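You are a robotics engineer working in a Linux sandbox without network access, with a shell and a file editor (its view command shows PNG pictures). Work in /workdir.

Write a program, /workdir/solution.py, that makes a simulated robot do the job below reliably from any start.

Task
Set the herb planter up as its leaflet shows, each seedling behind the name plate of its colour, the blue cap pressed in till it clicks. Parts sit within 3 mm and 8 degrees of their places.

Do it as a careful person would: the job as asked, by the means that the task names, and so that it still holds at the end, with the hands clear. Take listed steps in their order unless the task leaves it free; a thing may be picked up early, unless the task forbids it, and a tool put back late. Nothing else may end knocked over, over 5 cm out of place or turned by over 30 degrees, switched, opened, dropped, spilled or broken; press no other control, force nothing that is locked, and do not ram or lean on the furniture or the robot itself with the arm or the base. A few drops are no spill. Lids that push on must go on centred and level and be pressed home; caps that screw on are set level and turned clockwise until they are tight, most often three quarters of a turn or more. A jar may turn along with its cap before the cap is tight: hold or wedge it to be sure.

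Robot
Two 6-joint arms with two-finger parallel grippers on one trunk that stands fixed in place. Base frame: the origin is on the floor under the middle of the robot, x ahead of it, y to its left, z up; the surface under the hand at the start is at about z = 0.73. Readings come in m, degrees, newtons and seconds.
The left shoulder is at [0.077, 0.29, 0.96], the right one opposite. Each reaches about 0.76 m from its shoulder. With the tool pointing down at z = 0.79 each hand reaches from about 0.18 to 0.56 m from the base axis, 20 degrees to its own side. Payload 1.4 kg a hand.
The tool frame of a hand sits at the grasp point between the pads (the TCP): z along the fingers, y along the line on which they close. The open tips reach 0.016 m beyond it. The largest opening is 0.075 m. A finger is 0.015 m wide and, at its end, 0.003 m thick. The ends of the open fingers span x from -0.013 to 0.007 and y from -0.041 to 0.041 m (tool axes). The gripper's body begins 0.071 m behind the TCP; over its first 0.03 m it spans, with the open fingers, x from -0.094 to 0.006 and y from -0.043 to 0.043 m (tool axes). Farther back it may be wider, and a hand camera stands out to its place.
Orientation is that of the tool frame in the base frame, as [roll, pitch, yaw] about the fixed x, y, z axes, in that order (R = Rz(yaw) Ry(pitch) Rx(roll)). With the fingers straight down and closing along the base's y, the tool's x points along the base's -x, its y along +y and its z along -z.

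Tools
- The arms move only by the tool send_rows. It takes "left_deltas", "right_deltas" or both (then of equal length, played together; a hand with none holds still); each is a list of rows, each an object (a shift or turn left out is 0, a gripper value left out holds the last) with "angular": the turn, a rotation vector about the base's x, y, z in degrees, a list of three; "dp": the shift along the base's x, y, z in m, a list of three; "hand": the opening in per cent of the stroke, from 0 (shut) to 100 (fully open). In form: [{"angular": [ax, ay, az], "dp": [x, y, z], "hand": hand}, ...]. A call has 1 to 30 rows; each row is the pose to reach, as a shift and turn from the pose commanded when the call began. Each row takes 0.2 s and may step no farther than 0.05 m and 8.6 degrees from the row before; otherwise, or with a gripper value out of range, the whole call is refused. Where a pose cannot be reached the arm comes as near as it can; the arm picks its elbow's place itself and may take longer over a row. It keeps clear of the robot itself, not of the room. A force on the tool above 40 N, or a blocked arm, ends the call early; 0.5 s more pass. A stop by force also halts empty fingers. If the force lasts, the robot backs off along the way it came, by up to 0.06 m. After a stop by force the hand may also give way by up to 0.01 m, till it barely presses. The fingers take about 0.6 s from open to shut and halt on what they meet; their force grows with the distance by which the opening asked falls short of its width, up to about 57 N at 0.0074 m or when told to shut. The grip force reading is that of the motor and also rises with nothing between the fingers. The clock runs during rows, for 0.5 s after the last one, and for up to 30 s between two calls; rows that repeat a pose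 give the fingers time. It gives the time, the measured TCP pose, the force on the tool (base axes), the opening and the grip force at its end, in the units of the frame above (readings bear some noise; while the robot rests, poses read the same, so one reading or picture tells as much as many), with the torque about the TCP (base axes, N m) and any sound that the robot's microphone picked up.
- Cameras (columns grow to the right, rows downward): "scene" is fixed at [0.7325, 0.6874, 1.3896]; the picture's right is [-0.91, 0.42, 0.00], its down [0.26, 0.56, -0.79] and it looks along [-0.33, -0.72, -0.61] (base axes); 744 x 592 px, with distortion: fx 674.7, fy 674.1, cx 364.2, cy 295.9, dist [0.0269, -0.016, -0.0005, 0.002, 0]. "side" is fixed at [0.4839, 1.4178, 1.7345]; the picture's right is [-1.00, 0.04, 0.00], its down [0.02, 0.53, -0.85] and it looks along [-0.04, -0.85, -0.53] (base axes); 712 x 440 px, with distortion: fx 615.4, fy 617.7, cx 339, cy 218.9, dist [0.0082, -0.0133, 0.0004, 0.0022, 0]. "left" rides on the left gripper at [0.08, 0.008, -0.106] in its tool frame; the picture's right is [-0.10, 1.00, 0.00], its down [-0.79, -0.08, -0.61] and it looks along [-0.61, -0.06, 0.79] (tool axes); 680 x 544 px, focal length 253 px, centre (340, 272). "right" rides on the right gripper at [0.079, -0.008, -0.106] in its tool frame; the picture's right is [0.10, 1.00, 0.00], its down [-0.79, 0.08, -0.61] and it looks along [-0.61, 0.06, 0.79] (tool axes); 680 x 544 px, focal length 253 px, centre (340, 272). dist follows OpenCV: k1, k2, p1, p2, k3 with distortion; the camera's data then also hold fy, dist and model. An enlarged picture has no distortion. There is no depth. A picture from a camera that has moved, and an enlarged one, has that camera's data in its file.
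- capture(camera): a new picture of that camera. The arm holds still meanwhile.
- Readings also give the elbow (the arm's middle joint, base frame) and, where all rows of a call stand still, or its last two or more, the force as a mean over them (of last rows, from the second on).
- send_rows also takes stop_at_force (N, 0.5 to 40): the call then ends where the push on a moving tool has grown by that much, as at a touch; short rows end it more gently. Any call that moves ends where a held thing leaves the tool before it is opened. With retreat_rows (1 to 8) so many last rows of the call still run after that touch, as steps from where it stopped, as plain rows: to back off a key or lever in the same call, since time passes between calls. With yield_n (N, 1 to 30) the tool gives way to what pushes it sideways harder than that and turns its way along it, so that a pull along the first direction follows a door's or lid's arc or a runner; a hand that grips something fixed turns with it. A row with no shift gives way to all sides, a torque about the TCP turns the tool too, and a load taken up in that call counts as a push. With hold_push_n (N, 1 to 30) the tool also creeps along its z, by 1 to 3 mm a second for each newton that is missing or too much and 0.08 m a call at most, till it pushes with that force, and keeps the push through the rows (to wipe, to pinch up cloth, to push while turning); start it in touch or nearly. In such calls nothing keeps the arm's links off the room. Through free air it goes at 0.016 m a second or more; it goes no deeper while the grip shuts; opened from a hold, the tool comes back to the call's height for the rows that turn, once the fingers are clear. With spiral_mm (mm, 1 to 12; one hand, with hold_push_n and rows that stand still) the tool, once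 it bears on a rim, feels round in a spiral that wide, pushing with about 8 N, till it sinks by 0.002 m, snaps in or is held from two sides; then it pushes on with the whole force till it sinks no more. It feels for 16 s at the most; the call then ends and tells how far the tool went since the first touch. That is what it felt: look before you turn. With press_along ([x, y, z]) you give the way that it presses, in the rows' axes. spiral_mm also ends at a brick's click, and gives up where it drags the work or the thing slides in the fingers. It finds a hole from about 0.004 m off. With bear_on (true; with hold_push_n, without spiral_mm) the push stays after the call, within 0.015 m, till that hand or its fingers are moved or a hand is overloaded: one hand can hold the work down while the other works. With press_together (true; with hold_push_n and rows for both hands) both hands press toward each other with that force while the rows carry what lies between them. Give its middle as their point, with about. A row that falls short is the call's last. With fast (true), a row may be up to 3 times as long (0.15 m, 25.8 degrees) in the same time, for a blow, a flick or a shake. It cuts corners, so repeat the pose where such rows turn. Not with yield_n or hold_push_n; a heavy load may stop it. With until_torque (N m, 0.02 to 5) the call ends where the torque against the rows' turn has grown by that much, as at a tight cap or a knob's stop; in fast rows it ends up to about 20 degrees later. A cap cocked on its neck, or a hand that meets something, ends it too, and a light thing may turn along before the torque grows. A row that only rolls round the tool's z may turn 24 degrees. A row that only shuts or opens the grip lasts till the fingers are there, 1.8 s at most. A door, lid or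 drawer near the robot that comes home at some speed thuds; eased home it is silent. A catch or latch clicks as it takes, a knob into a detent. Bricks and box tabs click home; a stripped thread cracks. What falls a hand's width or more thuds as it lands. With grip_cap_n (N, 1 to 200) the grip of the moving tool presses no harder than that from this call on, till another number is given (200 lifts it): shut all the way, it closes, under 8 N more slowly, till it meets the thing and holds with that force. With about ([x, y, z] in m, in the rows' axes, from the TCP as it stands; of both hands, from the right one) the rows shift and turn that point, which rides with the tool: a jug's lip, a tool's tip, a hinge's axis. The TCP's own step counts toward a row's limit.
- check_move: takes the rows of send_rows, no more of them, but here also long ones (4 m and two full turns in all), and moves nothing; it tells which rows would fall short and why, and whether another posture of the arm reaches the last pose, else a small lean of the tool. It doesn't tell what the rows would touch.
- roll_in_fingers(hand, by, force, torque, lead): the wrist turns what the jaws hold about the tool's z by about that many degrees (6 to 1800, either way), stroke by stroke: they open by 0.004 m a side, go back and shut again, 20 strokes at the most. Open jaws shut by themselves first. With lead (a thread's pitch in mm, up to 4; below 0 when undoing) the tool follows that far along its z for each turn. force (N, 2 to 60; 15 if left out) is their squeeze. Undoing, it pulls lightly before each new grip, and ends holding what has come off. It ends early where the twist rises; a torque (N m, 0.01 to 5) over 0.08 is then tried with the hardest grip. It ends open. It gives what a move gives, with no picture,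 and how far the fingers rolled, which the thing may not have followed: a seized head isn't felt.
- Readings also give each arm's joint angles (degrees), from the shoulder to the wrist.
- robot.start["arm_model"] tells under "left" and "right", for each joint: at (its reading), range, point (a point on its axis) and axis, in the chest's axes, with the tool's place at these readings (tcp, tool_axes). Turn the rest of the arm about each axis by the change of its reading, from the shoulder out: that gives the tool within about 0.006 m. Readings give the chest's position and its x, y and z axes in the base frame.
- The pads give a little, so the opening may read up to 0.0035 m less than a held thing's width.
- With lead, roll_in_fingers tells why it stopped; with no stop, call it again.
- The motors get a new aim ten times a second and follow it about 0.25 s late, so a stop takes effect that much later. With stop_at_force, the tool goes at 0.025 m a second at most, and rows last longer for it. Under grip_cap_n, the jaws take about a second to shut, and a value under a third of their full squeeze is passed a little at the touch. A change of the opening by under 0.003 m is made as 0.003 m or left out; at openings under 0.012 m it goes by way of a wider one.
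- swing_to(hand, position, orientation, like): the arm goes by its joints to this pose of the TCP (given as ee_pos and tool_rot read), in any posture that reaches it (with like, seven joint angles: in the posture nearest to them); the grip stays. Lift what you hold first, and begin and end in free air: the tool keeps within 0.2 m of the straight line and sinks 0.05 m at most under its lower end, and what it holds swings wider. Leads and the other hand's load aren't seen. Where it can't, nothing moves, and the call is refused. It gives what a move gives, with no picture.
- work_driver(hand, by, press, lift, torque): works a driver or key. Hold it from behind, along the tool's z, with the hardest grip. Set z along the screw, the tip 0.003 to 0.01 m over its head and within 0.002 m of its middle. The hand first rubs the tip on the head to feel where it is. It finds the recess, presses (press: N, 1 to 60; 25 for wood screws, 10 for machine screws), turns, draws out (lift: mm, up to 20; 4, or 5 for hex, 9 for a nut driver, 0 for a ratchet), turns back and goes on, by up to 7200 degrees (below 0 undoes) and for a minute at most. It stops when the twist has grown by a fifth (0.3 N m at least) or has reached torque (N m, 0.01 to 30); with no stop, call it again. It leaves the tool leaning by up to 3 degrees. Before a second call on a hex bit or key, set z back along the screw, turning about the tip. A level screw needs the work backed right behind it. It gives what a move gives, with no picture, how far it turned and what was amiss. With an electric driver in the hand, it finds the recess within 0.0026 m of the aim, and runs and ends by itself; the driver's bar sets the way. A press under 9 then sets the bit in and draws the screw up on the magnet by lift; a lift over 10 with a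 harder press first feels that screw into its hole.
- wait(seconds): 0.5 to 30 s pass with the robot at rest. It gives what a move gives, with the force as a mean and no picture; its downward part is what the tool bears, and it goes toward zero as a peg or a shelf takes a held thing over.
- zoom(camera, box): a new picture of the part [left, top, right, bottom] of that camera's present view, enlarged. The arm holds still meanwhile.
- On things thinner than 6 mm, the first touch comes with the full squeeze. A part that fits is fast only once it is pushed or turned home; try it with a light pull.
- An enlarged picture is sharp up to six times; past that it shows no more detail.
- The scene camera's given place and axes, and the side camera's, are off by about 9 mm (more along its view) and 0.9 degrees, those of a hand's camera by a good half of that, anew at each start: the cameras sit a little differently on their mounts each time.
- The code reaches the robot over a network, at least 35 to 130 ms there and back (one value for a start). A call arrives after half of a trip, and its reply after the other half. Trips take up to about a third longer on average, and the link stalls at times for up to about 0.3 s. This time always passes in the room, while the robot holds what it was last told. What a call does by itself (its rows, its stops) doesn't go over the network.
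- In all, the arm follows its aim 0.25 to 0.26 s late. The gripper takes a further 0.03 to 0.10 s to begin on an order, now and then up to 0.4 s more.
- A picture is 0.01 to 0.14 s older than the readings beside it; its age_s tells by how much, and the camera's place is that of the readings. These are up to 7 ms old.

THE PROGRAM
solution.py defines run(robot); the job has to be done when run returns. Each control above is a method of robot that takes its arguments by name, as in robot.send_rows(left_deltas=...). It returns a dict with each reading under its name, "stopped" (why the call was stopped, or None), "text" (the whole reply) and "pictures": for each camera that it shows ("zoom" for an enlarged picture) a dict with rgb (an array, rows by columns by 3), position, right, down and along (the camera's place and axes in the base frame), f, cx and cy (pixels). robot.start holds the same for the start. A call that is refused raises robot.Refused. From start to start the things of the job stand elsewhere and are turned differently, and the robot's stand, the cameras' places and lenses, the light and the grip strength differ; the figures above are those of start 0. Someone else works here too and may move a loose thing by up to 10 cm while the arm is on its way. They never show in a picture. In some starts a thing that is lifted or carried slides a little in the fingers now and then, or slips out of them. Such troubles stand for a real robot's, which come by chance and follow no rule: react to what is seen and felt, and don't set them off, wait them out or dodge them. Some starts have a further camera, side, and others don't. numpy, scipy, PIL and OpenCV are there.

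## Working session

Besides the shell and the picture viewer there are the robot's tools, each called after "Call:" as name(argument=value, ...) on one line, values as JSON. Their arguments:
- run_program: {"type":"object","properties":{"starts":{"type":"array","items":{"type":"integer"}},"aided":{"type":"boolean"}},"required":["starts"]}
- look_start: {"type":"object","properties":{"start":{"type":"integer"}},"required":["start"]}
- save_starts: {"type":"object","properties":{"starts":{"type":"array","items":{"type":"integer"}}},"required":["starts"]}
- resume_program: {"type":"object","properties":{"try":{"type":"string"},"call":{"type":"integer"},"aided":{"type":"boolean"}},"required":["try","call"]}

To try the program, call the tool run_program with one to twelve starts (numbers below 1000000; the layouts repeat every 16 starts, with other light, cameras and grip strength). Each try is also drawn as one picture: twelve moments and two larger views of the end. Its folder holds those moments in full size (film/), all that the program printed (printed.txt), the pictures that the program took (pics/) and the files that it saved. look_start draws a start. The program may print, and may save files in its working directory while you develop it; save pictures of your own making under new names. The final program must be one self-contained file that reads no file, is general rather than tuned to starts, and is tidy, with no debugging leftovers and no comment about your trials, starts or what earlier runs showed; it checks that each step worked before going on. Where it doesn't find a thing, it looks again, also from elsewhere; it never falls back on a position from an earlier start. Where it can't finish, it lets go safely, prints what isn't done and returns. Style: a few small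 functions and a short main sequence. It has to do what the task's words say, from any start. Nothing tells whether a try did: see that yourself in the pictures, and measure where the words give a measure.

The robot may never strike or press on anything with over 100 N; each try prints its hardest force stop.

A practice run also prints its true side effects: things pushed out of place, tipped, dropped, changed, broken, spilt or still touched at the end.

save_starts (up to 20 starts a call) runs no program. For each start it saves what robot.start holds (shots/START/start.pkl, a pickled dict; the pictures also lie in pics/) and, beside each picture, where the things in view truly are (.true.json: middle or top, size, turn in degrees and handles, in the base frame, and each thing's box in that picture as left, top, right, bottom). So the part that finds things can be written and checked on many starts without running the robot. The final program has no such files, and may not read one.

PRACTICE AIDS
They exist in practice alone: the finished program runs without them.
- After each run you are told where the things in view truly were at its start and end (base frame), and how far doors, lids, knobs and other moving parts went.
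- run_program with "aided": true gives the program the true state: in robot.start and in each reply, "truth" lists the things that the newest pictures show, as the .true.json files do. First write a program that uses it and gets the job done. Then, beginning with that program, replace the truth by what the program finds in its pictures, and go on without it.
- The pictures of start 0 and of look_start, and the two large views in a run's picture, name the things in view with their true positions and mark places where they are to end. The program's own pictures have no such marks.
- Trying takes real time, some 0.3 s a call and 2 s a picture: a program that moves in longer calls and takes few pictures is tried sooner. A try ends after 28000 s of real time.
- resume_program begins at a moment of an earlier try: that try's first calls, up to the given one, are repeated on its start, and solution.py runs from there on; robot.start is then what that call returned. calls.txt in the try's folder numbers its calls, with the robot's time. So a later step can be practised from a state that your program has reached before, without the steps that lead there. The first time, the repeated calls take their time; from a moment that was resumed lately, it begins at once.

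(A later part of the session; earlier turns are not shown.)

```bash
cd /workdir; ls; ls dev tmp | head -150; wc -l dev/*.py solution.py
```

```text
dev
pics
runs
shots
solution.py
start0
tmp
dev:
__pycache__
base.py
dbg.py
devlog.py
exp.py
exp_main.py
geo.py
head.txt
lab.py
p1_shapes.py
p2_fit.py
p3_reach.py
p4_arm.py
p5_find.py
p6_job.py
trials.txt
vis.py

tmp:
__pycache__
a
a.png
b
b.png
ba.py
ba2.py
bak1
bak2
bak3
bias.py
build.py
built.py
c36.png
c37.png
c42.png
c43.png
cams.pkl
cap.pkl
colours.py
cup.pkl
det.sh
e.py
e1.py
e10.py
e11.py
e2.py
e3.py
e4.py
e5.py
e6.py
e7.py
e8.py
e9.py
ed.py
err_007_start15.pkl
err_007_start23.pkl
errfit.py
errm.py
errmodel.py
fallback.py
findstat.py
fing.py
fing2.py
fitgeo.py
g.jpg
grid.py
hands.pkl
inhand.py
lab_pinch.py
lg.sh
lid.pkl
log.txt
m0.png
m1.png
m2.png
m3.png
m5.png
montage.py
offs.py
p6_lasso.py
picof.py
pl.png
plates.py
pot.pkl
r1.txt
r2.txt
rp1.py
selfT.pkl
show.py
sl.sh
slid.py
sol_test.py
stat.py
stick.pkl
stub.py
sub.py
sv.py
sv34.png
sv37.png
t_cap.py
t_col.py
t_cp.py
t_cp2.py
t_cup.py
t_desc.py
t_det.py
t_end.py
t_far.py
t_far2.py
t_far3.py
t_hue.py
t_hyst.py
t_ik.py
t_l1.py
t_l5.py
t_lay.py
t_leaf.py
t_n5.py
t_noose.py
t_placed.py
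t_plan.py
t_plan2.py
t_plan3.py
t_plan4.py
t_plan5.py
t_plan6.py
t_pot.py
t_pot2.py
t_rad.py
t_roll.py
t_self.py
t_self2.py
t_self3.py
t_stock.py
t_sweep.py
t_vs.py
t_x.py
topdown.py
trough.pkl
truth.py
v.jpg
v.png
v1.py
v2.py
v3.py
v4.py
v5.py
world.py
    33 dev/base.py
    23 dev/dbg.py
    59 dev/devlog.py
    17 dev/exp.py
    12 dev/exp_main.py
    83 dev/geo.py
    15 dev/lab.py
   250 dev/p1_shapes.py
   313 dev/p2_fit.py
   161 dev/p3_reach.py
   272 dev/p4_arm.py
   164 dev/p5_find.py
   457 dev/p6_job.py
    98 dev/vis.py
  1587 solution.py
  3544 total
```

```bash
cd /workdir; cat dev/p6_job.py
```

```text
from p5_find import *
# ---------------------------------------------------------------- picking and placing

DOWN = [0, 0, -1]
SQUEEZE = {PLATE: 60, LID: 60, CAP: 60, STICK: 45, CUP: 15, POT: 15}  # newtons
# Where the lid lies to draw a part nearer: with its end hole round a seedling, or on a cup with two pegs behind it.
CATCHES = {POT: [pose((-CUP_X[0], 0, 8))], CUP: [pose((99, 0, 35), turn(0, 0, spin)) for spin in (0, 180)]}
# How far a part that sits in its seat may seem to be off: sideways, in height and in degrees.
SEATED = {PLATE: (5, 2.5, 5), LID: (5, 2, 1.5), CAP: (2.5, 2.2, 6), STICK: (3, 3, 7), CUP: (3.5, 3.5, 7),
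          POT: (4, 4, 7)}


def facing(T, part, hint):
    """Of the poses that the part's symmetry makes equal to T, the one nearest to the hint."""
    R = T[:3, :3].T @ hint[:3, :3]
    spin = np.degrees(np.arctan2(R[1, 0] - R[0, 1], R[0, 0] + R[1, 1]))
    return T @ pose(R=turn(0, 0, {LID: 0, PLATE: 180 * round(spin / 180)}.get(part.shape, spin)))


def misfit(part, T):
    """The shift and turn of the part from the pose T."""
    return untwist(inv(facing(T, part, part.world)) @ part.world)


def confirm(views, body, things, trouble):
    """The body has to show in a view; the lid in most, as its row of holes also fits partly where it is not."""
    count, least = (4, .75) if body.shape is LID else (1, .55)
    if showing(views, body, things, count) < least:
        raise Trouble(f"the {body.name} {trouble}")


def squared(T):
    """Where a flat part at this pose in the tool frame ends up when the fingers close on its faces."""
    R = turn(*np.degrees(np.cross(T[:3, 1], (0, np.sign(T[1, 1]), 0))))
    return pose(R @ T[:3, 3] * (1, 0, 1), R @ T[:3, :3])


def approach(arm, part, G, opening, bodies):
    """Bring the open hand to the pose G in the part's frame, by sight. Returns whether it got there."""
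    planned = part.world
    arm.travel(raised(planned @ G, 45), bodies, opening=opening)
    for attempt in range(4):
        views = arm.look(part, (part.world @ G)[:3, 3])
        off = difference(part.world @ G, arm.hand.T)[0]
        log("pick", len(views), showing(views, part, arm.things), np.r_[difference(part.world @ G, arm.hand.T)], arm.offset)  #dbg
        if attempt == 0:
            confirm(views, part, arm.things, "is not where it was")
        if norm(misfit(part, planned)[:3]) > 12:
            raise Trouble(f"the {part.name} has been moved")
        if attempt == 3 or norm(off) < 2.5 or attempt and off[2] > 9:
            return norm(off) < 7
        arm.settle(part.world @ G)


def grasp(arm, part, grip, G, bodies):
    """Take hold of the part with the tool at the pose G in its frame."""
    planned = part.world
    if approach(arm, part, G, grip.opening, bodies):
        arm.fingers(0, grip_cap_n=SQUEEZE[part.shape])
    if not -5 < arm.gap - grip.width < 4 or arm.gap < 1.5:
        arm.shunned.append(part.world @ G)
        raise Trouble(f"the fingers missed the {part.name}")
    part.attach(Body(np.eye(4), parent=arm.hand, slack=CLOSING * freedom(part)))
    part.T = squared(part.T) if part.shape is PLATE else part.T
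    part.slack, arm.held, arm.held_gap, arm.source = np.zeros(6), part, arm.gap, planned
    view = arm.view(arm.hand.T[:3, 3], 160)
    fit([(view, part)], arm.things, (12, 7, 4, 3, 2), [part.parent])
    log("held", arm.gap, agreement([view], part, arm.things), untwist(part.parent.T))  #dbg
    part.parent.slack = PINCH * freedom(part)


def holding(arm, T):
    """The tool pose that puts the held part at the pose T."""
    return facing(T, arm.held, arm.meant) @ inv(arm.held.world) @ arm.hand.T


def hover(arm, target, holder, bodies, within):
    """Bring the held part to the pose that target() gives, by sight."""
    arm.travel(holding(arm, raised(target(), 15)), bodies)
    for attempt in range(5):
        views = arm.look(holder, target()[:3, 3], helped=True)
        off = untwist(inv(target()) @ arm.held.world)
        log("hover", off, holder and agreement(views, holder, arm.things), np.array([100 * agreement([v], arm.held, arm.things) for v in views]).round(), untwist(arm.held.parent.T))  #dbg
        confirm(views, arm.held, arm.things, "sits askew in the fingers")
        if holder:
            confirm(views, holder, arm.things, "is not where it was")
        if attempt == 4 or norm(off[:2] / within) < 1 + attempt / 4 and abs(off[2]) < 4:
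            break
        arm.settle(holding(arm, target()))


def press(arm, force, rows=6, **options):
    """Push the held part down with this force. Returns whether something was heard to click."""
    reply = arm.send([arm.hand.T] * rows, hold_push_n=force, press_along=DOWN, **options)
    log("press", force, options, misfit(arm.held, arm.goal()) if arm.held else "", reply[arm.name + "_wrist_force"], brief(reply))  #dbg
    return any(line.startswith("heard") and ("snap" in line or "click" in line) for line in reply["text"].splitlines())


def leaning(end, inset, height, tilt):
    """A plate's pose in its seat's frame, with its corner at this end lowest, so far from its place and so high."""
    corner = pose((end * PLATE.hi[0], 0, 0))
    return corner @ pose((-end * inset, 0, height), turn(0, end * tilt, 0)) @ inv(corner)


def slot_in(arm, goal, holder, bodies):
    """A plate goes in by one corner, is moved against that end of its slot and is then let down the rest of the way.

    The corner comes down a little in front of the slot and is nudged back until it drops in.
    """
    def corner(end):
        return put(inv(goal()) @ facing(arm.held.world, arm.held, goal()), np.array([end * PLATE.hi[0], 0, 0]))

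    def tool(end, *way, across=0):
        return holding(arm, goal() @ pose((0, across, 0)) @ leaning(end, *way))

    tools = np.array([tool(end, 3.5, 6, 8) for end in (1, -1)])
    unseen = np.array([1, -1]) * (goal()[:3, 0] @ tools[0, :3, 0]) < 0
    end = (1, -1)[(pose_costs(tools, arm, arm.gap, [b for b in bodies if b is not arm.held]) + 3 * unseen).argmin()]
    front = -np.sign(goal()[:3, 1] @ holder.world[:3, 1])
    hover(arm, lambda: goal() @ pose((0, .9 * front, 0)) @ leaning(end, 3.5, 13.5, 8), holder, bodies, (2, .9))
    arm.move(raised(arm.hand.T, 4.5 - corner(end)[2]), 4)
    log("slid down", end, corner(end) * (end, front, 1), unseen[int(end < 0)])  #dbg
    for nudge in (2.5, 3.5, 4.5):
        if corner(end)[2] > 5.5 and (front * corner(end)[1] > 0 or corner(end)[2] < 7):
            arm.move(tool(end, 3.5, 4, 8, across=corner(end)[1] - front * nudge), 2)
            log("slid nudge", nudge, corner(end) * (end, front, 1))  #dbg
    if corner(end)[2] > 5.5:
        return False
    across = corner(end)[1]
    for _ in range(3):
        if end * corner(end)[0] < PLATE.hi[0] + 1:
            arm.move(tool(end, -2.5, 5, 8, across=across), 2.5)
            log("slid on", corner(end) * (end, 1, 1), corner(-end) * (end, 1, 1))  #dbg
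    for _ in range(4):
        if corner(-end)[2] > 7:
            arm.move(tool(end, -3, -1, 6.5, across=across), 2.5)
            log("slid in", corner(end) * (end, 1, 1), corner(-end) * (end, 1, 1))  #dbg
    if corner(-end)[2] > 7.5 or not lower(arm, goal):
        return False
    arm.look(holder, goal()[:3, 3], helped=True)
    log("slid seen", corner(end) * (end, front, 1), corner(-end) * (end, front, 1), untwist(arm.held.parent.T))  #dbg
    return max(corner(end)[2], corner(-end)[2]) < 5


def feel_in(arm, goal, holder, bodies):
    """A part with little play is let down lightly; if it stays on the rim, it feels round for its seat.

    The cap is then pressed until it clicks.
    """
    depth = DEPTH[arm.held.shape]
    hover(arm, lambda: raised(goal(), depth + 4), holder, bodies, .8)
    clicked = press(arm, 4, 8)
    if not clicked and misfit(arm.held, goal())[2] > depth - 4:
        clicked = press(arm, 6, spiral_mm=4)
    if misfit(arm.held, goal())[2] > depth - 3:
        return False
    return arm.held.shape is not CAP or clicked or any(press(arm, force) for force in (14, 22, 30))


def lower(arm, goal):
    """Let the held part down onto its place, or until the fingers are about to touch what is there."""
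    T, fingers = holding(arm, goal()), Hand(arm.gap + 12).fingers
    near = [b for b in arm.things if b is not arm.held]
    heights = np.arange(0, 20.)
    room = clearances(puts(np.array([raised(T, dz) for dz in heights]), fingers), near).min(1)
    T = raised(T, heights[np.argmax(room > 2)])
    loose = arm.held.shape in DROP  # no seat centres these
    for _ in range(7 if loose else 3):
        shift, spin = difference(T, arm.hand.T)
        if abs(shift[2]) > 2.5 or norm(spin) > 4 or loose and norm(shift[:2]) > .8:
            arm.move(T, 8)
            log("lowering", np.r_[difference(T, arm.hand.T)])  #dbg
    log("lower", heights[np.argmax(room > 2)], np.r_[difference(T, arm.hand.T)])  #dbg
    return arm.hand.T[2, 3] < T[2, 3] + 8


def let_go(arm, T, holder):
    """Open the fingers and draw the hand up. The part is then taken to lie at the pose T on the holder."""
    part, arm.held = arm.held, None
    arm.fingers(arm.gap + 12)
    part.T, part.parent, part.slack = T, None, table_slack(part.shape)
    part.attach(holder)
    arm.move(raised(arm.hand.T, 45))


def drag(arm, part, catch, pull, bodies):
    """Lower the held lid to its catch on a far part, draw that along the table and lift the lid off it again."""
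    def lid(lift=0):
        return raised(part.world @ catch, lift)

    arm.meant, clear = lid(), part.shape.hi[2] - catch[2, 3] + 10
    hover(arm, lambda: lid(clear), part, bodies, 1.5)
    arm.move(holding(arm, lid()), 10)
    for _ in range(3):
        arm.creep(holding(arm, lid()))
        arm.look(part, part.world[:3, 3], helped=True)
        off = put(inv(part.world) @ arm.held.world @ inv(catch), np.zeros(3))
        log("noose", off, misfit(arm.held, lid()), untwist(arm.held.parent.T))  #dbg
        if norm(off[:2]) < 6 and off[2] < 3.5:
            arm.move(holding(arm, pose(pull + 7 * pull / norm(pull)) @ lid(4)), 10)
            part.T, part.slack = pose(pull) @ part.T, table_slack(part.shape, 5)
            arm.look(part, part.world[:3, 3], helped=True)
            log("pulled", misfit(arm.held, lid()), untwist(arm.held.parent.T))  #dbg
            arm.move(holding(arm, lid(4)), 5)
            log("centred", misfit(arm.held, lid()))  #dbg
            break
    arm.move(holding(arm, lid(clear + 10)), 10)
    confirm(arm.look(part, part.world[:3, 3], helped=True), part, arm.things, "is not where it was drawn to")
    log("drawn", part.T[:3, 3])  #dbg


def put_back(arm, bodies):
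    """Set the held part down where it was taken from."""
    arm.meant = arm.source
    hover(arm, lambda: raised(arm.source, 14), None, bodies, 1)
    press(arm, 3, 12)
    let_go(arm, arm.source, None)


def place(arm, T, holder, bodies, final):
    """Put the held part at the pose T, in its seat on the holder or at a rest."""
    part, seat, arm.meant = arm.held, inv(holder.world) @ T if holder else T, T
    goal = (lambda: holder.world @ seat) if holder else (lambda: seat)
    arm.goal = goal  #dbg
    if final and PLAY[part.shape] < 2:
        way_in = slot_in if part.shape is PLATE else feel_in
        if not any(way_in(arm, goal, holder, bodies) for _ in range(4)):
            raise Trouble(f"the {part.name} does not go in")
    else:
        hover(arm, lambda: raised(goal(), DEPTH[part.shape] + 5 if final else 12), holder, bodies, 1.5 if final else 4)
    if not lower(arm, goal):
        raise Trouble(f"the {part.name} is caught on something")
    let_go(arm, goal(), holder)
    part.slack = seat_slack(part.shape) if final else part.slack
    views = arm.look(part, part.world[:3, 3], helped=True)
    log("placed", np.array([100 * agreement([v], part, arm.things) for v in views]).round(), misfit(part, goal()))  #dbg
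    if showing(views, part, arm.things) < .75:
        raise Trouble(f"the {part.name} does not show clearly where it was put")
    part.slack = np.minimum(part.slack, SETTLED) if final else part.slack


# ---------------------------------------------------------------- the job

CHEST = Body(np.eye(4), Block((0, -420, 806), (168, 420, 854)))
TRUNK = Body(np.eye(4), Block((0, -420, 700), (144, 420, 854)))
# Where the left hand waits and looks from, as x, y, z, heading and lean; the right one does so opposite.
LOOKOUTS = [(335, 320, 1030, -45, 36), (470, 270, 1010, -70, 30), (290, 190, 1000, -15, 30)]


class Job:
    def __init__(self, robot):
        self.kit = new_kit()
        self.steps = [[self.kit[name] for name in step] for step in LEAFLET]
        self.things, self.walls, self.troubled = [], [CHEST, TRUNK], True
        self.plan = None  # for the held part: the arm, the part's next pose, what that is on, and if it is its seat
        self.pull = None  # the shift by which a far part is to be drawn nearer
        self.free_depth = 200  # how far behind the trough the table is known to be free
        self.arms = [Arm(robot, side, self.things) for side in ("left", "right")]
        fixed = [Eye(robot, name, self.things) for name in ("scene", "side") if name in robot.start["pictures"]]
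        self.eyes = fixed + self.arms
        for eye in self.eyes:
            eye.hiders = [CHEST] + [arm.hand for arm in self.arms]
        for arm in self.arms:
            arm.helpers = [eye for eye in self.eyes if eye is not arm]
            arm.calibrate()

    def bodies(self, arm=None):
        return self.things + self.walls + [other.hand for other in self.arms if arm and other is not arm]

    def park(self, arm, lookout=LOOKOUTS[0]):
        x, y, z, heading, lean = np.array(lookout) * (1, np.sign(arm.shoulder[1]), 1, np.sign(arm.shoulder[1]), 1)
        T = pose((x, y, z), turn(0, 0, heading) @ turn(0, 180 - lean, 0))
        if norm(difference(T, arm.hand.T)[0]) > 40:
            arm.travel(T, self.bodies(arm))

    def make_room(self, arm):
        """Park the other arm. Returns what this one has to keep clear of."""
        self.park(self.arms[arm is self.arms[0]])
        return self.bodies(arm)

    def survey(self):
        """Look over the whole table, from further places while a thing is missing."""
        for lookout, span in zip(LOOKOUTS, (850, 1100, 1400)):
            for arm in self.arms:
                self.park(arm, lookout)
            take_stock([(eye, eye.view(MIDDLE, span)) for eye in self.eyes], self.kit, self.things)
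            if len(self.things) == len(self.kit):
                break
        if self.kit["trough"] in self.things:
            self.walls = [CHEST, TRUNK, self.leaflet()]

    def leaflet(self):
        """A wall that keeps the hands off the leaflet, which leans back behind all parts."""
        T = self.kit["trough"].world
        back = max(put(inv(T) @ b.world, grid(*zip(b.shape.lo, b.shape.hi)))[:, 1].max() for b in self.things)
        self.free_depth = max(self.free_depth, back + 15)
        return Body(T @ pose((0, self.free_depth, 0), turn(-35, 0, 0)), Block((-300, 0, 0), (300, 20, 400)))

    def seated(self, part):
        if part not in self.things or part.holder not in self.things or part.held:
            return False
        off = misfit(part, part.home)
        return all(np.less((norm(off[:2]), abs(off[2]), norm(off[3:])), SEATED[part.shape]))

    def free_spots(self, reach, *gone):
        """Places on the table, among the things, with room for a cup or a seedling. The roomiest come first."""
        hull = cv2.convexHull(np.float32([b.world[:2, 3] for b in self.things]))
        spots = grid(range(230, 760, 20), range(-350, 351, 20), [TABLE])
        among = np.array([cv2.pointPolygonTest(hull, tuple(p[:2]), True) > -10 for p in spots])
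        spots = spots[among & (distance(spots, self.arms) < reach)]
        others = [b for b in self.things if b not in gone]
        room = clearances(spots[:, None] + grid([0], [0], (10, 40)), others, 90)[:, 1:].min(1)
        return [spots[k] for k in np.argsort(-room) if room[k] > 48]

    def rests(self, part):
        """Free poses where the part may be put down for a new grip, each with what it then lies on."""
        trough, found = self.kit["trough"], []
        others = [b for b in self.things if b.shape not in (LID, TROUGH, PLATE)]
        for spin in (40, 65, 90, 115, 140, -40, -65, -90, -115, -140) if part.shape is LID else ():
            poses = np.array([trough.world @ pose((x, 0, RIM_Z - DEPTH[LID]), turn(0, 0, spin)) for x in (0, -55, 55)])
            found += [(T, trough) for T in poses[clearances(puts(poses, LID.skin), others).min(1) > 16][:1]]
        for spot in self.free_spots(620, part) if part.shape in (CAP, CUP, POT) else ():
            if len(found) < 8 and all(norm(T[:3, 3] - spot) > 70 for T, _ in found):
                found.append((pose(spot), None))
        return found

    def pick_cost(self, part, T):
        """How awkward it is to take the part from the pose T once all other parts are in place."""
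        seats = {}
        for b in self.kit.values():
            seats[b] = Body(b.seat, b.shape, seats[b.holder]) if b.holder and b is not part else b
        return grip_costs(part, T, self.arms, [seats.get(b, b) for b in self.bodies()])[0].min()

    def too_far(self, part):
        T = part.world
        return part.shape in CATCHES and distance(T[:3, 3], self.arms) > 680 and self.pick_cost(part, T) > 8

    def plan_drag(self, far):
        """A pose of the lid that catches a far part, a pull that brings this within reach, and the lid's grip costs."""
        def costs_at(poses):
            return np.array([grip_costs(lid, T, self.arms, self.bodies())[0] for T in poses])

        lid, here = self.kit["lid"], far.world[:3, 3]
        poses = np.array([pose(here, turn(0, 0, spin)) @ T for spin in range(0, 360, 12) for T in CATCHES[far.shape]])
        pulls = [(self.pick_cost(far, pose(spot)) + norm(spot - here) / 50, spot - here)
                 for spot in self.free_spots(710, far, lid) if 30 < norm(spot - here) < 200]
        rests = [(T, costs_at([T])[0]) for T, _ in self.rests(lid)]
        for _, pull in sorted([entry for entry in pulls if entry[0] < 11], key=lambda entry: entry[0])[:20]:
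            way = np.array([pose(share * pull) for share in np.linspace(0, 1, 9)])
            swept = np.hstack([puts(shift @ poses, LID.skin) for shift in way])
            fine = clearances(swept, [b for b in self.bodies() if b not in (lid, far)])[:, 1:].min(1) > 12
            fine &= (far.shape is POT) | ((poses[:, :2, 3] - here[:2]) @ pull[:2] > 92 * norm(pull))
            top = here + pull + (0, 0, RIM_Z)
            resting = np.min([costs + 1000 * (LID.dist(put(inv(T), top)) < 35) for T, costs in rests], 0)
            options = [(T, pull, resting + costs_at(way[::4] @ T).sum(0)) for T in poses[fine]]
            if any(costs.min() < 30 for _, _, costs in options):
                return min(options, key=lambda option: option[2].min())

    def take_up(self, part):
        """Pick the part up for the move to its seat, or to a rest from where it can be taken there.

        Before the lid goes on, it is taken to any cup or seedling that is too far for the fingers.
        """
        goal, holder, onward = facing(part.home, part, part.world), part.holder, 0
        for far in filter(self.too_far, self.things if part.shape is LID and part.troubles < 5 else ()):
            if found := self.plan_drag(far):
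                holder, (goal, self.pull, onward) = far, found
                log("noose for", far.name, self.pull, onward.min(), [arm.lack for arm in self.arms])  #dbg
                break
        rests = self.rests(part)
        move = next_move(part, goal, [T for T, _ in rests], self.arms, self.bodies(), onward)
        if not move:
            raise Trouble(f"the {part.name} is out of reach")
        arm, grip, G, stop, G_end = move
        log(part.name, arm.name, "final" if stop is goal else "rest", "width", grip.width, "depth", grip.depth, arm.stance(part.world @ G), arm.stance(stop @ G_end))  #dbg
        on = holder if stop is goal else next(b for T, b in rests if T is stop)
        self.plan = arm, (inv(on.world) if on else np.eye(4)) @ stop @ G_end @ inv(G), on, stop is goal
        grasp(arm, part, grip, G, self.make_room(arm))
        arm.move(raised(arm.hand.T, 45))

    def lid_rest(self, arm):
        """The rest that suits the held lid best, in the trough's frame."""
        lid, bodies = arm.held, [b for b in self.bodies(arm) if b is not arm.held]
        rests, seating = [T for T, _ in self.rests(lid)], grip_costs(lid, lid.home, self.arms, bodies)[0]
        costs = pose_costs(np.array([holding(arm, T) for T in rests]), arm, arm.gap + 12, bodies)
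        costs += [min(12, (seating + grip_costs(lid, T, self.arms, bodies)[0]).min()) for T in rests]
        return inv(lid.holder.world) @ rests[costs.argmin()]

    def carry(self, part):
        """Move the part to its seat, or a stage nearer to it."""
        for body in (part, part.holder):
            if body not in self.things:
                raise Trouble(f"the {body.name} is not to be seen")
        if not part.held:
            self.take_up(part)
        arm, T, on, final = self.plan
        if on and on.shape in CATCHES:
            self.plan = arm, None, part.holder, False
            return drag(arm, on, T, self.pull, self.bodies(arm))
        T = self.lid_rest(arm) if T is None else T
        place(arm, on.world @ T if on else T, on, self.bodies(arm), final)

    def recover(self):
        """Get the hands clear and look at everything anew."""
        for arm in self.arms:
            if not arm.held and arm.gap < 70:
                arm.fingers(arm.gap + 12)
            if arm.hand.T[2, 3] < TABLE + 150:
                arm.move(raised(arm.hand.T, 40))
        self.survey()

    def turn_of(self, part):
        """Within a step, a held part comes first, then those that gave least trouble, and of these the nearest."""
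        away = distance(part.world[:3, 3], self.arms) if part in self.things else np.inf
        return not part.held, part.troubles // 2, away

    def complete(self, step):
        """Seat the parts of one step, looking again where something goes wrong. Returns whether all are seated."""
        part = step[0]
        for _ in range(12 + 3 * len(step)):
            try:
                if self.troubled:
                    self.recover()
                self.troubled = False
                if all(map(self.seated, step)):
                    break
                part = min((part for part in step if not self.seated(part)), key=self.turn_of)
                checkpoint(self, part.name)  #dbg
                self.carry(part)
            except Trouble as trouble:
                log("TROUBLE", trouble)  #dbg
                print(f"Looking again, as {trouble}.")
                self.troubled, part.troubles = True, part.troubles + 1
        return all(map(self.seated, step))

    def finish(self):
        """Put back what a hand still holds, get the hands clear and tell how things stand."""
        try:
            for arm in self.arms:
                if arm.held:
                    put_back(arm, self.bodies(arm))
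            self.survey()
        except Trouble as trouble:
            print(f"No last look, as {trouble}.")
        log("end", *[f"{part.name} {misfit(part, part.home)}" for step in self.steps for part in step if part in self.things and part.holder in self.things])  #dbg
        undone = [part.name for step in self.steps for part in step if not self.seated(part)]
        print("Not seen in place: " + ", ".join(undone) + "." if undone else "The planter is set up.")


def run(robot):
    job = Job(robot)
    main(job)  #dbg
def main(job):  #dbg
    for step in job.steps:
        if not job.complete(step):
            break
    job.finish()
```

```bash
cd /workdir; cat dev/p3_reach.py dev/p4_arm.py
```

```text
from p2_fit import *
# ---------------------------------------------------------------- what an arm can reach
# A stance is the bearing, radius and height of the wrist about the shoulder, and the hand's pitch,
# sideways tilt and roll. Paths that are straight in these terms go round the trunk.

UPPER_ARM, FOREARM, WRIST_LINK, WRIST_TO_TCP = 264, 252.3, 73.7, np.array([44, 0, 166.7])


def stance_of(T, shoulder):
    x, z = T[..., :3, 0], T[..., :3, 2]
    wrist = T[..., :3, 3] - T[..., :3, :3] @ WRIST_TO_TCP - shoulder
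    bearing = np.arctan2(wrist[..., 1], wrist[..., 0])
    c, s = np.cos(bearing), np.sin(bearing)
    pitch = np.arctan2(z[..., 0] * c + z[..., 1] * s, z[..., 2]) % (2 * np.pi)
    unrolled = np.stack([np.cos(pitch) * c, np.cos(pitch) * s, -np.sin(pitch)], -1)
    roll = np.arctan2((np.cross(unrolled, x) * z).sum(-1), (unrolled * x).sum(-1))
    tilt = np.arcsin(np.clip(z[..., 0] * s - z[..., 1] * c, -1, 1))
    return np.stack([np.degrees(bearing), norm(wrist[..., :2]), wrist[..., 2], *np.degrees([pitch, tilt, roll])], -1)


def poses_of(stances, shoulder):
    bearing, radius, height = np.radians(stances[:, 0]), stances[:, 1], stances[:, 2]
    T = np.tile(np.eye(4), (len(stances), 1, 1))
    R = Rotation.from_euler("z", bearing[:, None]) * Rotation.from_euler("YXZ", stances[:, 3:], degrees=True)
    T[:, :3, :3] = R.as_matrix()
    T[:, :3, 3] = shoulder + R.apply(WRIST_TO_TCP) + np.c_[radius * np.cos(bearing), radius * np.sin(bearing), height]
    return T


def leeway(stances):
    """How many mm the arm could still stretch in these stances, and how many degrees its joints have left."""
    _, radius, height, pitch, tilt, roll = np.moveaxis(stances, -1, 0)
    out, up = radius - 20 - WRIST_LINK * np.sin(np.radians(pitch)), height - WRIST_LINK * np.cos(np.radians(pitch))
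    span = np.hypot(out, up)
    bend = np.arccos(np.clip((span ** 2 - UPPER_ARM ** 2 - FOREARM ** 2) / (2 * UPPER_ARM * FOREARM), -1, 1))
    lift = np.arctan2(out, up) - np.arctan2(FOREARM * np.sin(bend), UPPER_ARM + FOREARM * np.cos(bend))
    wrist = pitch - np.degrees(lift + bend) - 13.8
    return UPPER_ARM + FOREARM - span, np.min([88 - abs(wrist), 70 - abs(tilt), 118 - abs(roll), (radius - 185) / 3], 0)


def within_reach(stances, stretch):
    """The stances, drawn in as far as is needed to leave the arm so much stretch."""
    for _ in range(4):
        stances = stances - np.outer(np.clip(stretch - leeway(stances)[0], 0, None), (0, 1, 0, 0, 0, 0))
    return stances


def puts(poses, P):
    return P @ poses[:, :3, :3].transpose(0, 2, 1) + poses[:, None, :3, 3]


def clearances(P, bodies, most=25):
    """How near each cloud of points comes to the table and to each body: an array of clouds by obstacles."""
    found, flat = [P[..., 2].min(1) - TABLE], P.reshape(-1, 3)
    for body in bodies:
        corners = put(body.world, grid(*zip(body.shape.lo, body.shape.hi)))
        near = np.flatnonzero(flat[:, 2] < corners[:, 2].max() + most)
        near = near[(np.abs(flat[near] - corners.mean(0)) < np.ptp(corners, axis=0) / 2 + most).all(1)]
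        d = np.full(len(flat), float(most))
        d[near] = body.shape.dist(put(inv(body.world), flat[near]))
        found.append(d.reshape(P.shape[:2]).min(1))
    return np.array(found).T


def shortfall(value, least, ample):
    """A cost that is nothing from an ample value on and rules out a value under the least."""
    return np.where(value < least, 1000, 3 * np.clip((ample - value) / (ample - least), 0, 1) ** 2)


def pose_costs(poses, arm, opening, bodies):
    """How awkward it is to come down to each of these tool poses with the fingers open."""
    stances = stance_of(poses, arm.shoulder)
    stretch, joints = np.minimum(leeway(stances), leeway(stances + (0, -2, 50, 0, 0, 0)))
    stretch = np.minimum(stretch, np.maximum(stretch - arm.lack, -6))
    cost = 5 * shortfall(stretch, -6, 10) + shortfall(stretch, -6, 35) + shortfall(joints, 4, 16)
    cost += stances[:, 4:] ** 2 @ (3e-4, 4e-5)
    for T in arm.shunned:
        cost += 8 * np.exp(-norm(poses[:, :3, 3] - T[:3, 3]) ** 2 / 900 - ((poses - T)[:, :3, :3] ** 2).sum((1, 2)) * 2)
    hand, fine = Hand(opening), cost < 1000
    for points, least, ample in ((hand.bulk, 2, 20), (hand.fingers, .5, 7)):
        if fine.any():
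            swept = np.hstack([puts(raised(poses[fine], dz), points) for dz in (0, 18)])
            cost[fine] += shortfall(clearances(swept, bodies), least, ample).sum(1)
            fine = cost < 1000
    return cost


# ---------------------------------------------------------------- choosing grips


class Grip:
    """A way to hold a part: tool poses in the part's frame that its symmetry makes equal.

    The fingers reach so deep past the point (x, 0), and their tips come down to the height `low`.
    """

    def __init__(self, x, low, spins, lean, depth, width, cost=0):
        T = pose(R=turn(0, 180 - lean, 0)) @ pose((.32 * depth - 2.5, 0, depth - 15.5))
        T = raised(T, low - put(T, Hand(0).fingers)[:, 2].min())
        self.poses = np.array([pose((x, 0, 0), turn(0, 0, spin)) @ T for spin in spins])
        self.depth = depth  #dbg
        self.width, self.opening, self.cost = width, min(75, width + 24), cost + (lean / 35) ** 2


def round_grips(width, *kinds, step=12):
    return [Grip(0, low, range(0, 360, step), lean, depth, width, cost)
            for low, depth, cost, leans in kinds for lean in leans]


LEANS, STEEP = (-36, -24, -12, 0, 10, 18, 25, 31, 36, 41, 46, 51), (54, 57, 60, 62, 64)
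GRIPS = {
    PLATE: [Grip(0, 18, [spin], lean, 10, 4) for spin in (0, 180) for lean in LEANS],
    LID: [Grip(x, 6, [spin], lean, 7, 58, ((x - 7) / 70) ** 2)
          for x in (-100, -60, -25, 7, 40, 70, 105) for spin in (0, 180) for lean in LEANS]
    + [Grip(x, 6, [spin], lean, 7, 22, 1 + (x / 55) ** 2)
       for x in (-124, -60, 4) for spin in (90, 270) for lean in LEANS],
    CUP: round_grips(51.4, (32, 9, 0, LEANS), (38, 6, 5, LEANS), (32, 9, 0, STEEP), (35, 6, 2, STEEP),
                     (37, 2, 20, (65, 67))),
    POT: round_grips(32, (37, 9, 0, LEANS), (43, 7, 4, LEANS), (37, 9, 0, STEEP), (41, 6, 2, STEEP)),
    CAP: round_grips(27, (10, 6, 0, LEANS + (-18, -6)), (11, 5, 2, STEEP), step=6),
    STICK: round_grips(16, (57, 7, 0, LEANS), (57, 5, 2, STEEP)),
}
DROP = {CUP: 7, POT: 7}  # these are let go so far above their seats, as the fingers reach below their rims


def grip_costs(part, T, arms, bodies, final=False):
    """For each arm and grip, the cost of holding the part at the pose T, and the best of the equal tool poses."""
    T = raised(T, DROP.get(part.shape, 0) * final)
    bodies = [b for b in bodies if b is not part] + [Body(T, part.shape)]
    costs = [[pose_costs(T @ grip.poses, arm, grip.width + 12 if final else grip.opening, bodies) + grip.cost / 2
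              for grip in GRIPS[part.shape]] for arm in arms]
    return [np.array([[best(cost) for cost in row] for row in costs]) for best in (np.min, np.argmin)]


def distance(P, arms):
    """How far the points are from the nearer arm."""
    return np.min([norm(P[..., :2] - arm.shoulder[:2]) for arm in arms], 0)


def next_move(part, goal, rests, arms, bodies, onward=0):
    """The first of the fewest and easiest moves that bring the part to its goal, by way of rests if need be.

    For each arm and grip, `onward` may give the cost of going on from the goal.
    Returns the arm, the grip, the tool pose in the part's frame, where the part goes and the tool pose there; or None.
    """
    stops = [goal, part.world]
    tables = [grip_costs(part, T, arms, bodies, T is goal) for T in stops]
    tables[0][0] += onward
    if (tables[0][0] + tables[1][0]).min() > 9:
        stops += rests
        tables += [grip_costs(part, T, arms, bodies) for T in rests]
    costs = np.array([table[0] for table in tables])
    hops = (costs[:, None] + costs).min((2, 3)) + 5 + 1000 * np.eye(len(stops))
    to_go = np.r_[0, np.full(len(stops) - 1, 1000.)]
    for _ in range(3):
        to_go = np.minimum(to_go, (hops + to_go).min(1))
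    stop = (hops[1] + to_go).argmin()
    if hops[1, stop] + to_go[stop] < 1000:
        arm, k = np.unravel_index((costs[1] + costs[stop]).argmin(), costs.shape[1:])
        grip = GRIPS[part.shape][k]
        return arms[arm], grip, grip.poses[tables[1][1][arm, k]], stops[stop], grip.poses[tables[stop][1][arm, k]]
from p3_reach import *
from devlog import *  #dbg
# ---------------------------------------------------------------- moving and looking with an arm

# How a part may shift in the fingers: as they close, as a rule and at worst.
CLOSING, PINCH, SLIDE = np.array([(.2, 2, .2, 2, .3, 2), (1, .5, 1, 1, 2, 1), (3, .5, 5, 2, 10, 2)])


class Trouble(Exception):
    """A step did not work out."""


def freedom(part):
    """A plate stays flat between the fingers."""
    return np.array([1, .1, 1, 0, 1, 0]) if part.shape is PLATE else 1


def blend(A, B, n=12):
    """Poses along the straight way from A to B."""
    s = np.linspace(0, 1, n)[:, None]
    path = twists(np.c_[A[:3, 3] + s * (B - A)[:3, 3], s * angles(B[:3, :3] @ A[:3, :3].T)])
    path[:, :3, :3] = path[:, :3, :3] @ A[:3, :3]
    return path


def difference(A, B):
    """The shift and the turn, in base axes, that take the pose A to the pose B."""
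    return (B[..., :3, 3] - A[:3, 3],
            Rotation.from_matrix(B[..., :3, :3] @ A[:3, :3].T).as_rotvec(degrees=True))


def paced(path, step):
    """Poses of the path, one for each row, that start and end gently and are at most a step apart."""
    gaps = [max(norm(shift) / step, norm(spin) / 7) for shift, spin in map(difference, path, path[1:])]
    way, picked, at = np.r_[0, np.cumsum(gaps)] + np.arange(len(path)) * 1e-9, [], 0
    while at < way[-1] - 1e-6 or not picked:
        at = min(way[-1], at + min(1, .3 + .6 * at, .15 + .5 * (way[-1] - at)))
        k = min(np.interp(at, way, range(len(path))), len(path) - 1.000001)
        picked.append(blend(path[int(k)], path[int(k) + 1], 101)[round(100 * (k % 1))])
    return np.array(picked)


class Eye:
    """A camera. Its mover is the body that a fit shifts to set the camera's place right; doubt says by how many mm."""
    SLACK = np.array([1, 1, 1.5, .1, .1, .1])

    def __init__(self, robot, name, things):
        self.robot, self.name, self.things = robot, name, things
        self.camera = self.mover = Body(camera_pose(robot.start["pictures"][name]))
        self.wide, self.hiders, self.doubt = View(robot.start["pictures"][name], self.camera), [], 6

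    def picture(self, box):
        if box:
            return self.robot.zoom(camera=self.name, box=box)["pictures"]["zoom"]
        return self.robot.capture(camera=self.name)["pictures"][self.name]

    def view(self, point=None, span=None):
        """A new picture: the whole view, or an enlarged one that shows so many mm round the point."""
        self.mover.slack = self.doubt * self.SLACK
        if point is None:
            self.wide = View(self.picture(None), self.camera, self.hiders)
            return self.wide
        size, depth = self.wide.size, max(put(inv(self.camera.world), point)[2], 30)
        half = size / 2 * np.clip(span * self.wide.f / depth / size[0], 1 / 6, 1)
        middle = np.clip(self.wide.project(point) + .5, half, size - half)
        box = [float(v) for v in (*(middle - half), *(middle + half))]
        return View(self.picture(box), self.camera, self.hiders, self.wide.white)

    def register(self, view, spread=1, others=(), insist=False):
        """Set the camera's place right by the known things, and by the held one in other cameras' views.

        Returns whether the pictures then agree with them. If they do not, the best try is kept only where insisted on.
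        """
        pairs, T, tries = [(view, b) for b in self.things if not b.held], self.mover.T, []
        pairs += [(other, b) for other in others for b in self.things if self.mover in b.chain()]
        for attempt in (1, 1.7, .5):
            self.mover.T, self.mover.slack = T, self.SLACK * self.doubt * spread * attempt
            search(pairs, self.mover, self.things)
            with keeping(pairs, self.mover):
                fit(pairs, self.things, (5, 3, 2))
                scores = np.array([agreement([v], b, self.things) for v, b in pairs])
            good = (scores > .6).sum() >= np.clip((scores >= 0).sum() / 2, 1, 4)
            tries.append((good + np.nansum(scores ** 2), self.mover.T))
            log("register", self.name, good, (100 * scores[scores >= 0]).round(), untwist(inv(T) @ self.mover.T), quiet=good and attempt == 1)  #dbg
            if good:
                break
        self.mover.T, self.mover.slack = best_of(tries) if good or insist else T, self.SLACK * self.doubt
        return good

    def trust(self):
        """Keep what a fit has found out about the camera's place."""
        self.doubt = .3


class Arm(Eye):
    """One arm. Its hand's true stance is the one its motors read plus an offset, which each look sets right."""
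    SLACK = np.array([1, 1, 1, .33, .33, .33])

    def __init__(self, robot, side, things):
        super().__init__(robot, side, things)
        self.shoulder = np.array([60, 300 if side == "left" else -300, 960.])
        self.hand = self.mover = Body(None)
        self.offset, self.read, self.still = np.zeros(6), None, True
        self.held, self.held_gap = None, 0
        self.source = self.meant = None  # where the held part comes from and where it is to go
        self.helpers, self.shunned = [], []  # the other eyes; tool poses where a grip has failed
        self.radial_offsets, self.lack = [], 0  # the mm of full stretch that the arm lacks, going by its offsets
        self.note(robot.start)
        self.camera.attach(self.hand)

    def stance(self, T):
        return stance_of(T, self.shoulder) - self.offset

    def poses(self, stances):
        return poses_of(np.array(stances) + self.offset, self.shoulder)

    def note(self, reply):
        """Take in the readings of a reply."""
        R = Rotation.from_euler("xyz", reply[self.name + "_tool_rot"], degrees=True).as_matrix()
        read = pose(1000 * np.array(reply[self.name + "_ee_pos"]), R)
        shift, spin = difference(read if self.read is None else self.read, read)
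        self.doubt = min(max(self.doubt, 4), self.doubt + norm(shift) / 70 + norm(spin) / 20)
        self.read, self.gap = read, 1000 * reply[self.name + "_finger_gap"]
        self.hand.T, self.hand.shape = self.poses([stance_of(read, self.shoulder)])[0], Hand(self.gap)

    def trust(self):
        self.offset, self.doubt = stance_of(self.hand.T, self.shoulder) - stance_of(self.read, self.shoulder), .7
        self.radial_offsets.append(self.offset[1])
        self.lack = max(0, -2 * np.median(self.radial_offsets))

    def send(self, poses, opening=None, **options):
        """Play these tool poses as the rows of one call."""
        shifts, spins = difference(self.read, poses_of(within_reach(self.stance(np.array(poses)), 3), self.shoulder))
        hand = {} if opening is None else {"hand": float(np.clip(opening / .75, 0, 100))}
        rows = [{"dp": list(np.round(shift / 1000, 6)), "angular": list(np.round(spin, 3)), **hand}
                for shift, spin in zip(shifts, spins)]
        try:
            reply = self.robot.send_rows(**{self.name + "_deltas": rows}, **options)
        except self.robot.Refused as refusal:
            raise Trouble(f"a move was refused ({refusal})")
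        self.note(reply)
        odd(reply, options)  #dbg
        self.still = False
        if self.held and (self.gap < self.held_gap / 2 or "left the tool" in str(reply["stopped"])):
            part, self.held = self.held, None
            part.attach(None)
            self.things.remove(part)
            raise Trouble(f"the {part.name} slipped out of the fingers")
        return reply

    def follow(self, path, step=35, **options):
        poses = paced(path, step)
        for _ in range(12):
            reply = self.send(poses[:30], **options)
            shift, spin = difference(poses[:30][-1], self.hand.T)
            if reply["stopped"] or norm(shift) > 40 or norm(spin) > 15:
                break
            if len(poses) <= 30:
                return
            poses = paced(np.array([self.hand.T, *poses[30:]]), step)
        raise Trouble("the arm did not get where it was sent")

    def move(self, T, step=15, **options):
        self.follow(blend(self.hand.T, T), step, **options)

    def creep(self, T):
        """Go to a near pose slowly, and again while the hand comes to rest off it."""
        for _ in range(3):
            if norm(difference(T, self.hand.T)[0]) > 2:
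                self.move(T, 5)
                log("creep", np.r_[difference(T, self.hand.T)])  #dbg

    def run_up(self, T):
        """A pose a little above and beside this one. Coming from there, every joint's friction acts the same way."""
        return self.poses([self.stance(T) + (.6, 1, 11, 0, 1.7, 2.4)])[0]

    def settle(self, T, **options):
        """Come down to a near pose by way of its run-up."""
        via = self.run_up(T)
        return self.send([*paced(blend(self.hand.T, via), 20), via, *blend(via, T, 9)[[3, 6, 7, 8]]], **options)

    def fingers(self, opening, **options):
        return self.send([self.hand.T] * 2, opening, **options)

    def route(self, T, bodies):
        """The lowest clear way up, round the trunk and down to the pose."""
        points = np.vstack([self.hand.shape.skin] + ([put(self.held.T, self.held.shape.skin)] if self.held else []))
        ends, best = np.array([self.hand.T, T]), None
        for height in np.arange(ends[:, 2, 3].min(), TABLE + 300, 15):
            start, end = self.stance(ends)
            tops = self.stance(np.array([raised(E, max(height - E[2, 3], 0)) for E in ends]))
            stances = np.vstack([np.linspace(a, b, n, endpoint=False) for a, b, n in
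                                 ((start, tops[0], 6), (*tops, 40), (tops[1], end, 6))])
            path = np.vstack([self.poses(within_reach(stances, min(20, *leeway(np.array([start, end]))[0]))), [T]])
            room = clearances(puts(path[6:47], points), [b for b in bodies if b is not self.held]).min()
            if not best or room > best[0] + 1:
                best = room, path
            if room > 18:
                break
        return best[1]

    def travel(self, T, bodies, **options):
        self.follow(np.vstack([self.route(self.run_up(T), bodies), [T]]), **options)

    def view(self, point=None, span=None):
        """As for any camera, once the arm has come to rest."""
        for _ in range(8):
            if not self.still:
                before = self.read
                self.note(self.robot.wait(seconds=.5))
                self.still = norm(difference(before, self.read)[0]) < .35
                log("moving", np.r_[difference(before, self.read)], quiet=self.still)  #dbg
        return super().view(point, span)

    def calibrate(self):
        """Find how the camera really sits on its mount, from the fingers' edges at two openings."""
        pairs, mount = [], Body(self.camera.T, slack=(3, 3, 6, .4, .4, .4))
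        for opening in (26, 75):
            self.fingers(opening)
            pairs.append((View(self.picture([240., 190., 440., 350.]), mount), Body(np.eye(4), self.hand.shape)))
        search(pairs, mount)
        fit(pairs)
        self.camera.T = mount.T

    def refit(self, views, subject, kept):
        """Fit the hand and the things to the views. Search wider where the subject or the held part fits badly."""
        things, held, helped = self.things, self.held, len(views) > 2
        self.hand.slack = min(self.doubt, 2) * self.SLACK
        if helped and subject and subject.shape in (TROUGH, PLATE) and subject.chain()[-1].shape is TROUGH:
            realign(views, subject.chain()[-1], things)
        fit([(view, b) for view in views for b in things if not b.held], things, (7, 5, 3, 2, 2), kept)
        if subject and showing(views, subject, things) < (.9 if helped else .7):
            refind(views, subject, subject, subject.slack, things)
        if held and showing(views, held, things) < .8:
            refind(views, held, held.parent, SLIDE * freedom(held), things)
        if held and helped and showing(views[2:], held, things, 2) < .5:
            self.register(views[0], 2, views[2:])

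    def look(self, subject, focus, helped=False):
        """Take pictures, refit the hand and the subject to them and return them.

        The other cameras help where that is asked for, and where the hand's own does not show the subject. They also
        do where it shows nothing else, as a move of the subject would then pass for an error of the hand.
        """
        things, held = self.things, self.held
        helpers = [eye for eye in self.helpers * helped if eye.doubt <= 2 or eye.register(eye.view())]
        views = [self.view(), self.view(focus, 160)]
        if held and not agreement(views, held, things) > .7:
            refind(views, held, held.parent, SLIDE * freedom(held), things)
        for eye in helpers:
            eye.doubt = min(eye.doubt, 2)
            views.append(eye.view(focus, 260))
        believed, alone = self.hand.T, False
        if self.doubt > 2:
            self.register(views[0], 1, views[2:], insist=True)
            alone = not any(agreement(views[:1], b, things) > .5 for b in things if b is not subject and not b.held)
        kept = None if helpers else [self.hand] + (subject.chain() if subject else [])
        self.refit(views, subject, kept)
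        least = .75 if subject and subject.shape is LID else .55
        if subject and not helped and (alone or showing(views, subject, things) < least):
            log("help", alone)  #dbg
            self.hand.T = believed
            return self.look(subject, focus, helped=True)
        if subject and alone and 0 < showing(views[2:], subject, things, 1) < .5:
            snap(self, views)  #dbg
            self.hand.T = believed
            raise Trouble(f"the {subject.name} is not where it was")
        fit([(view, b) for view in views for b in things], things, (3, 2, 2), kept)
        for eye in [self] + helpers:
            eye.trust()
        snap(self, views)  #dbg
        return views
```

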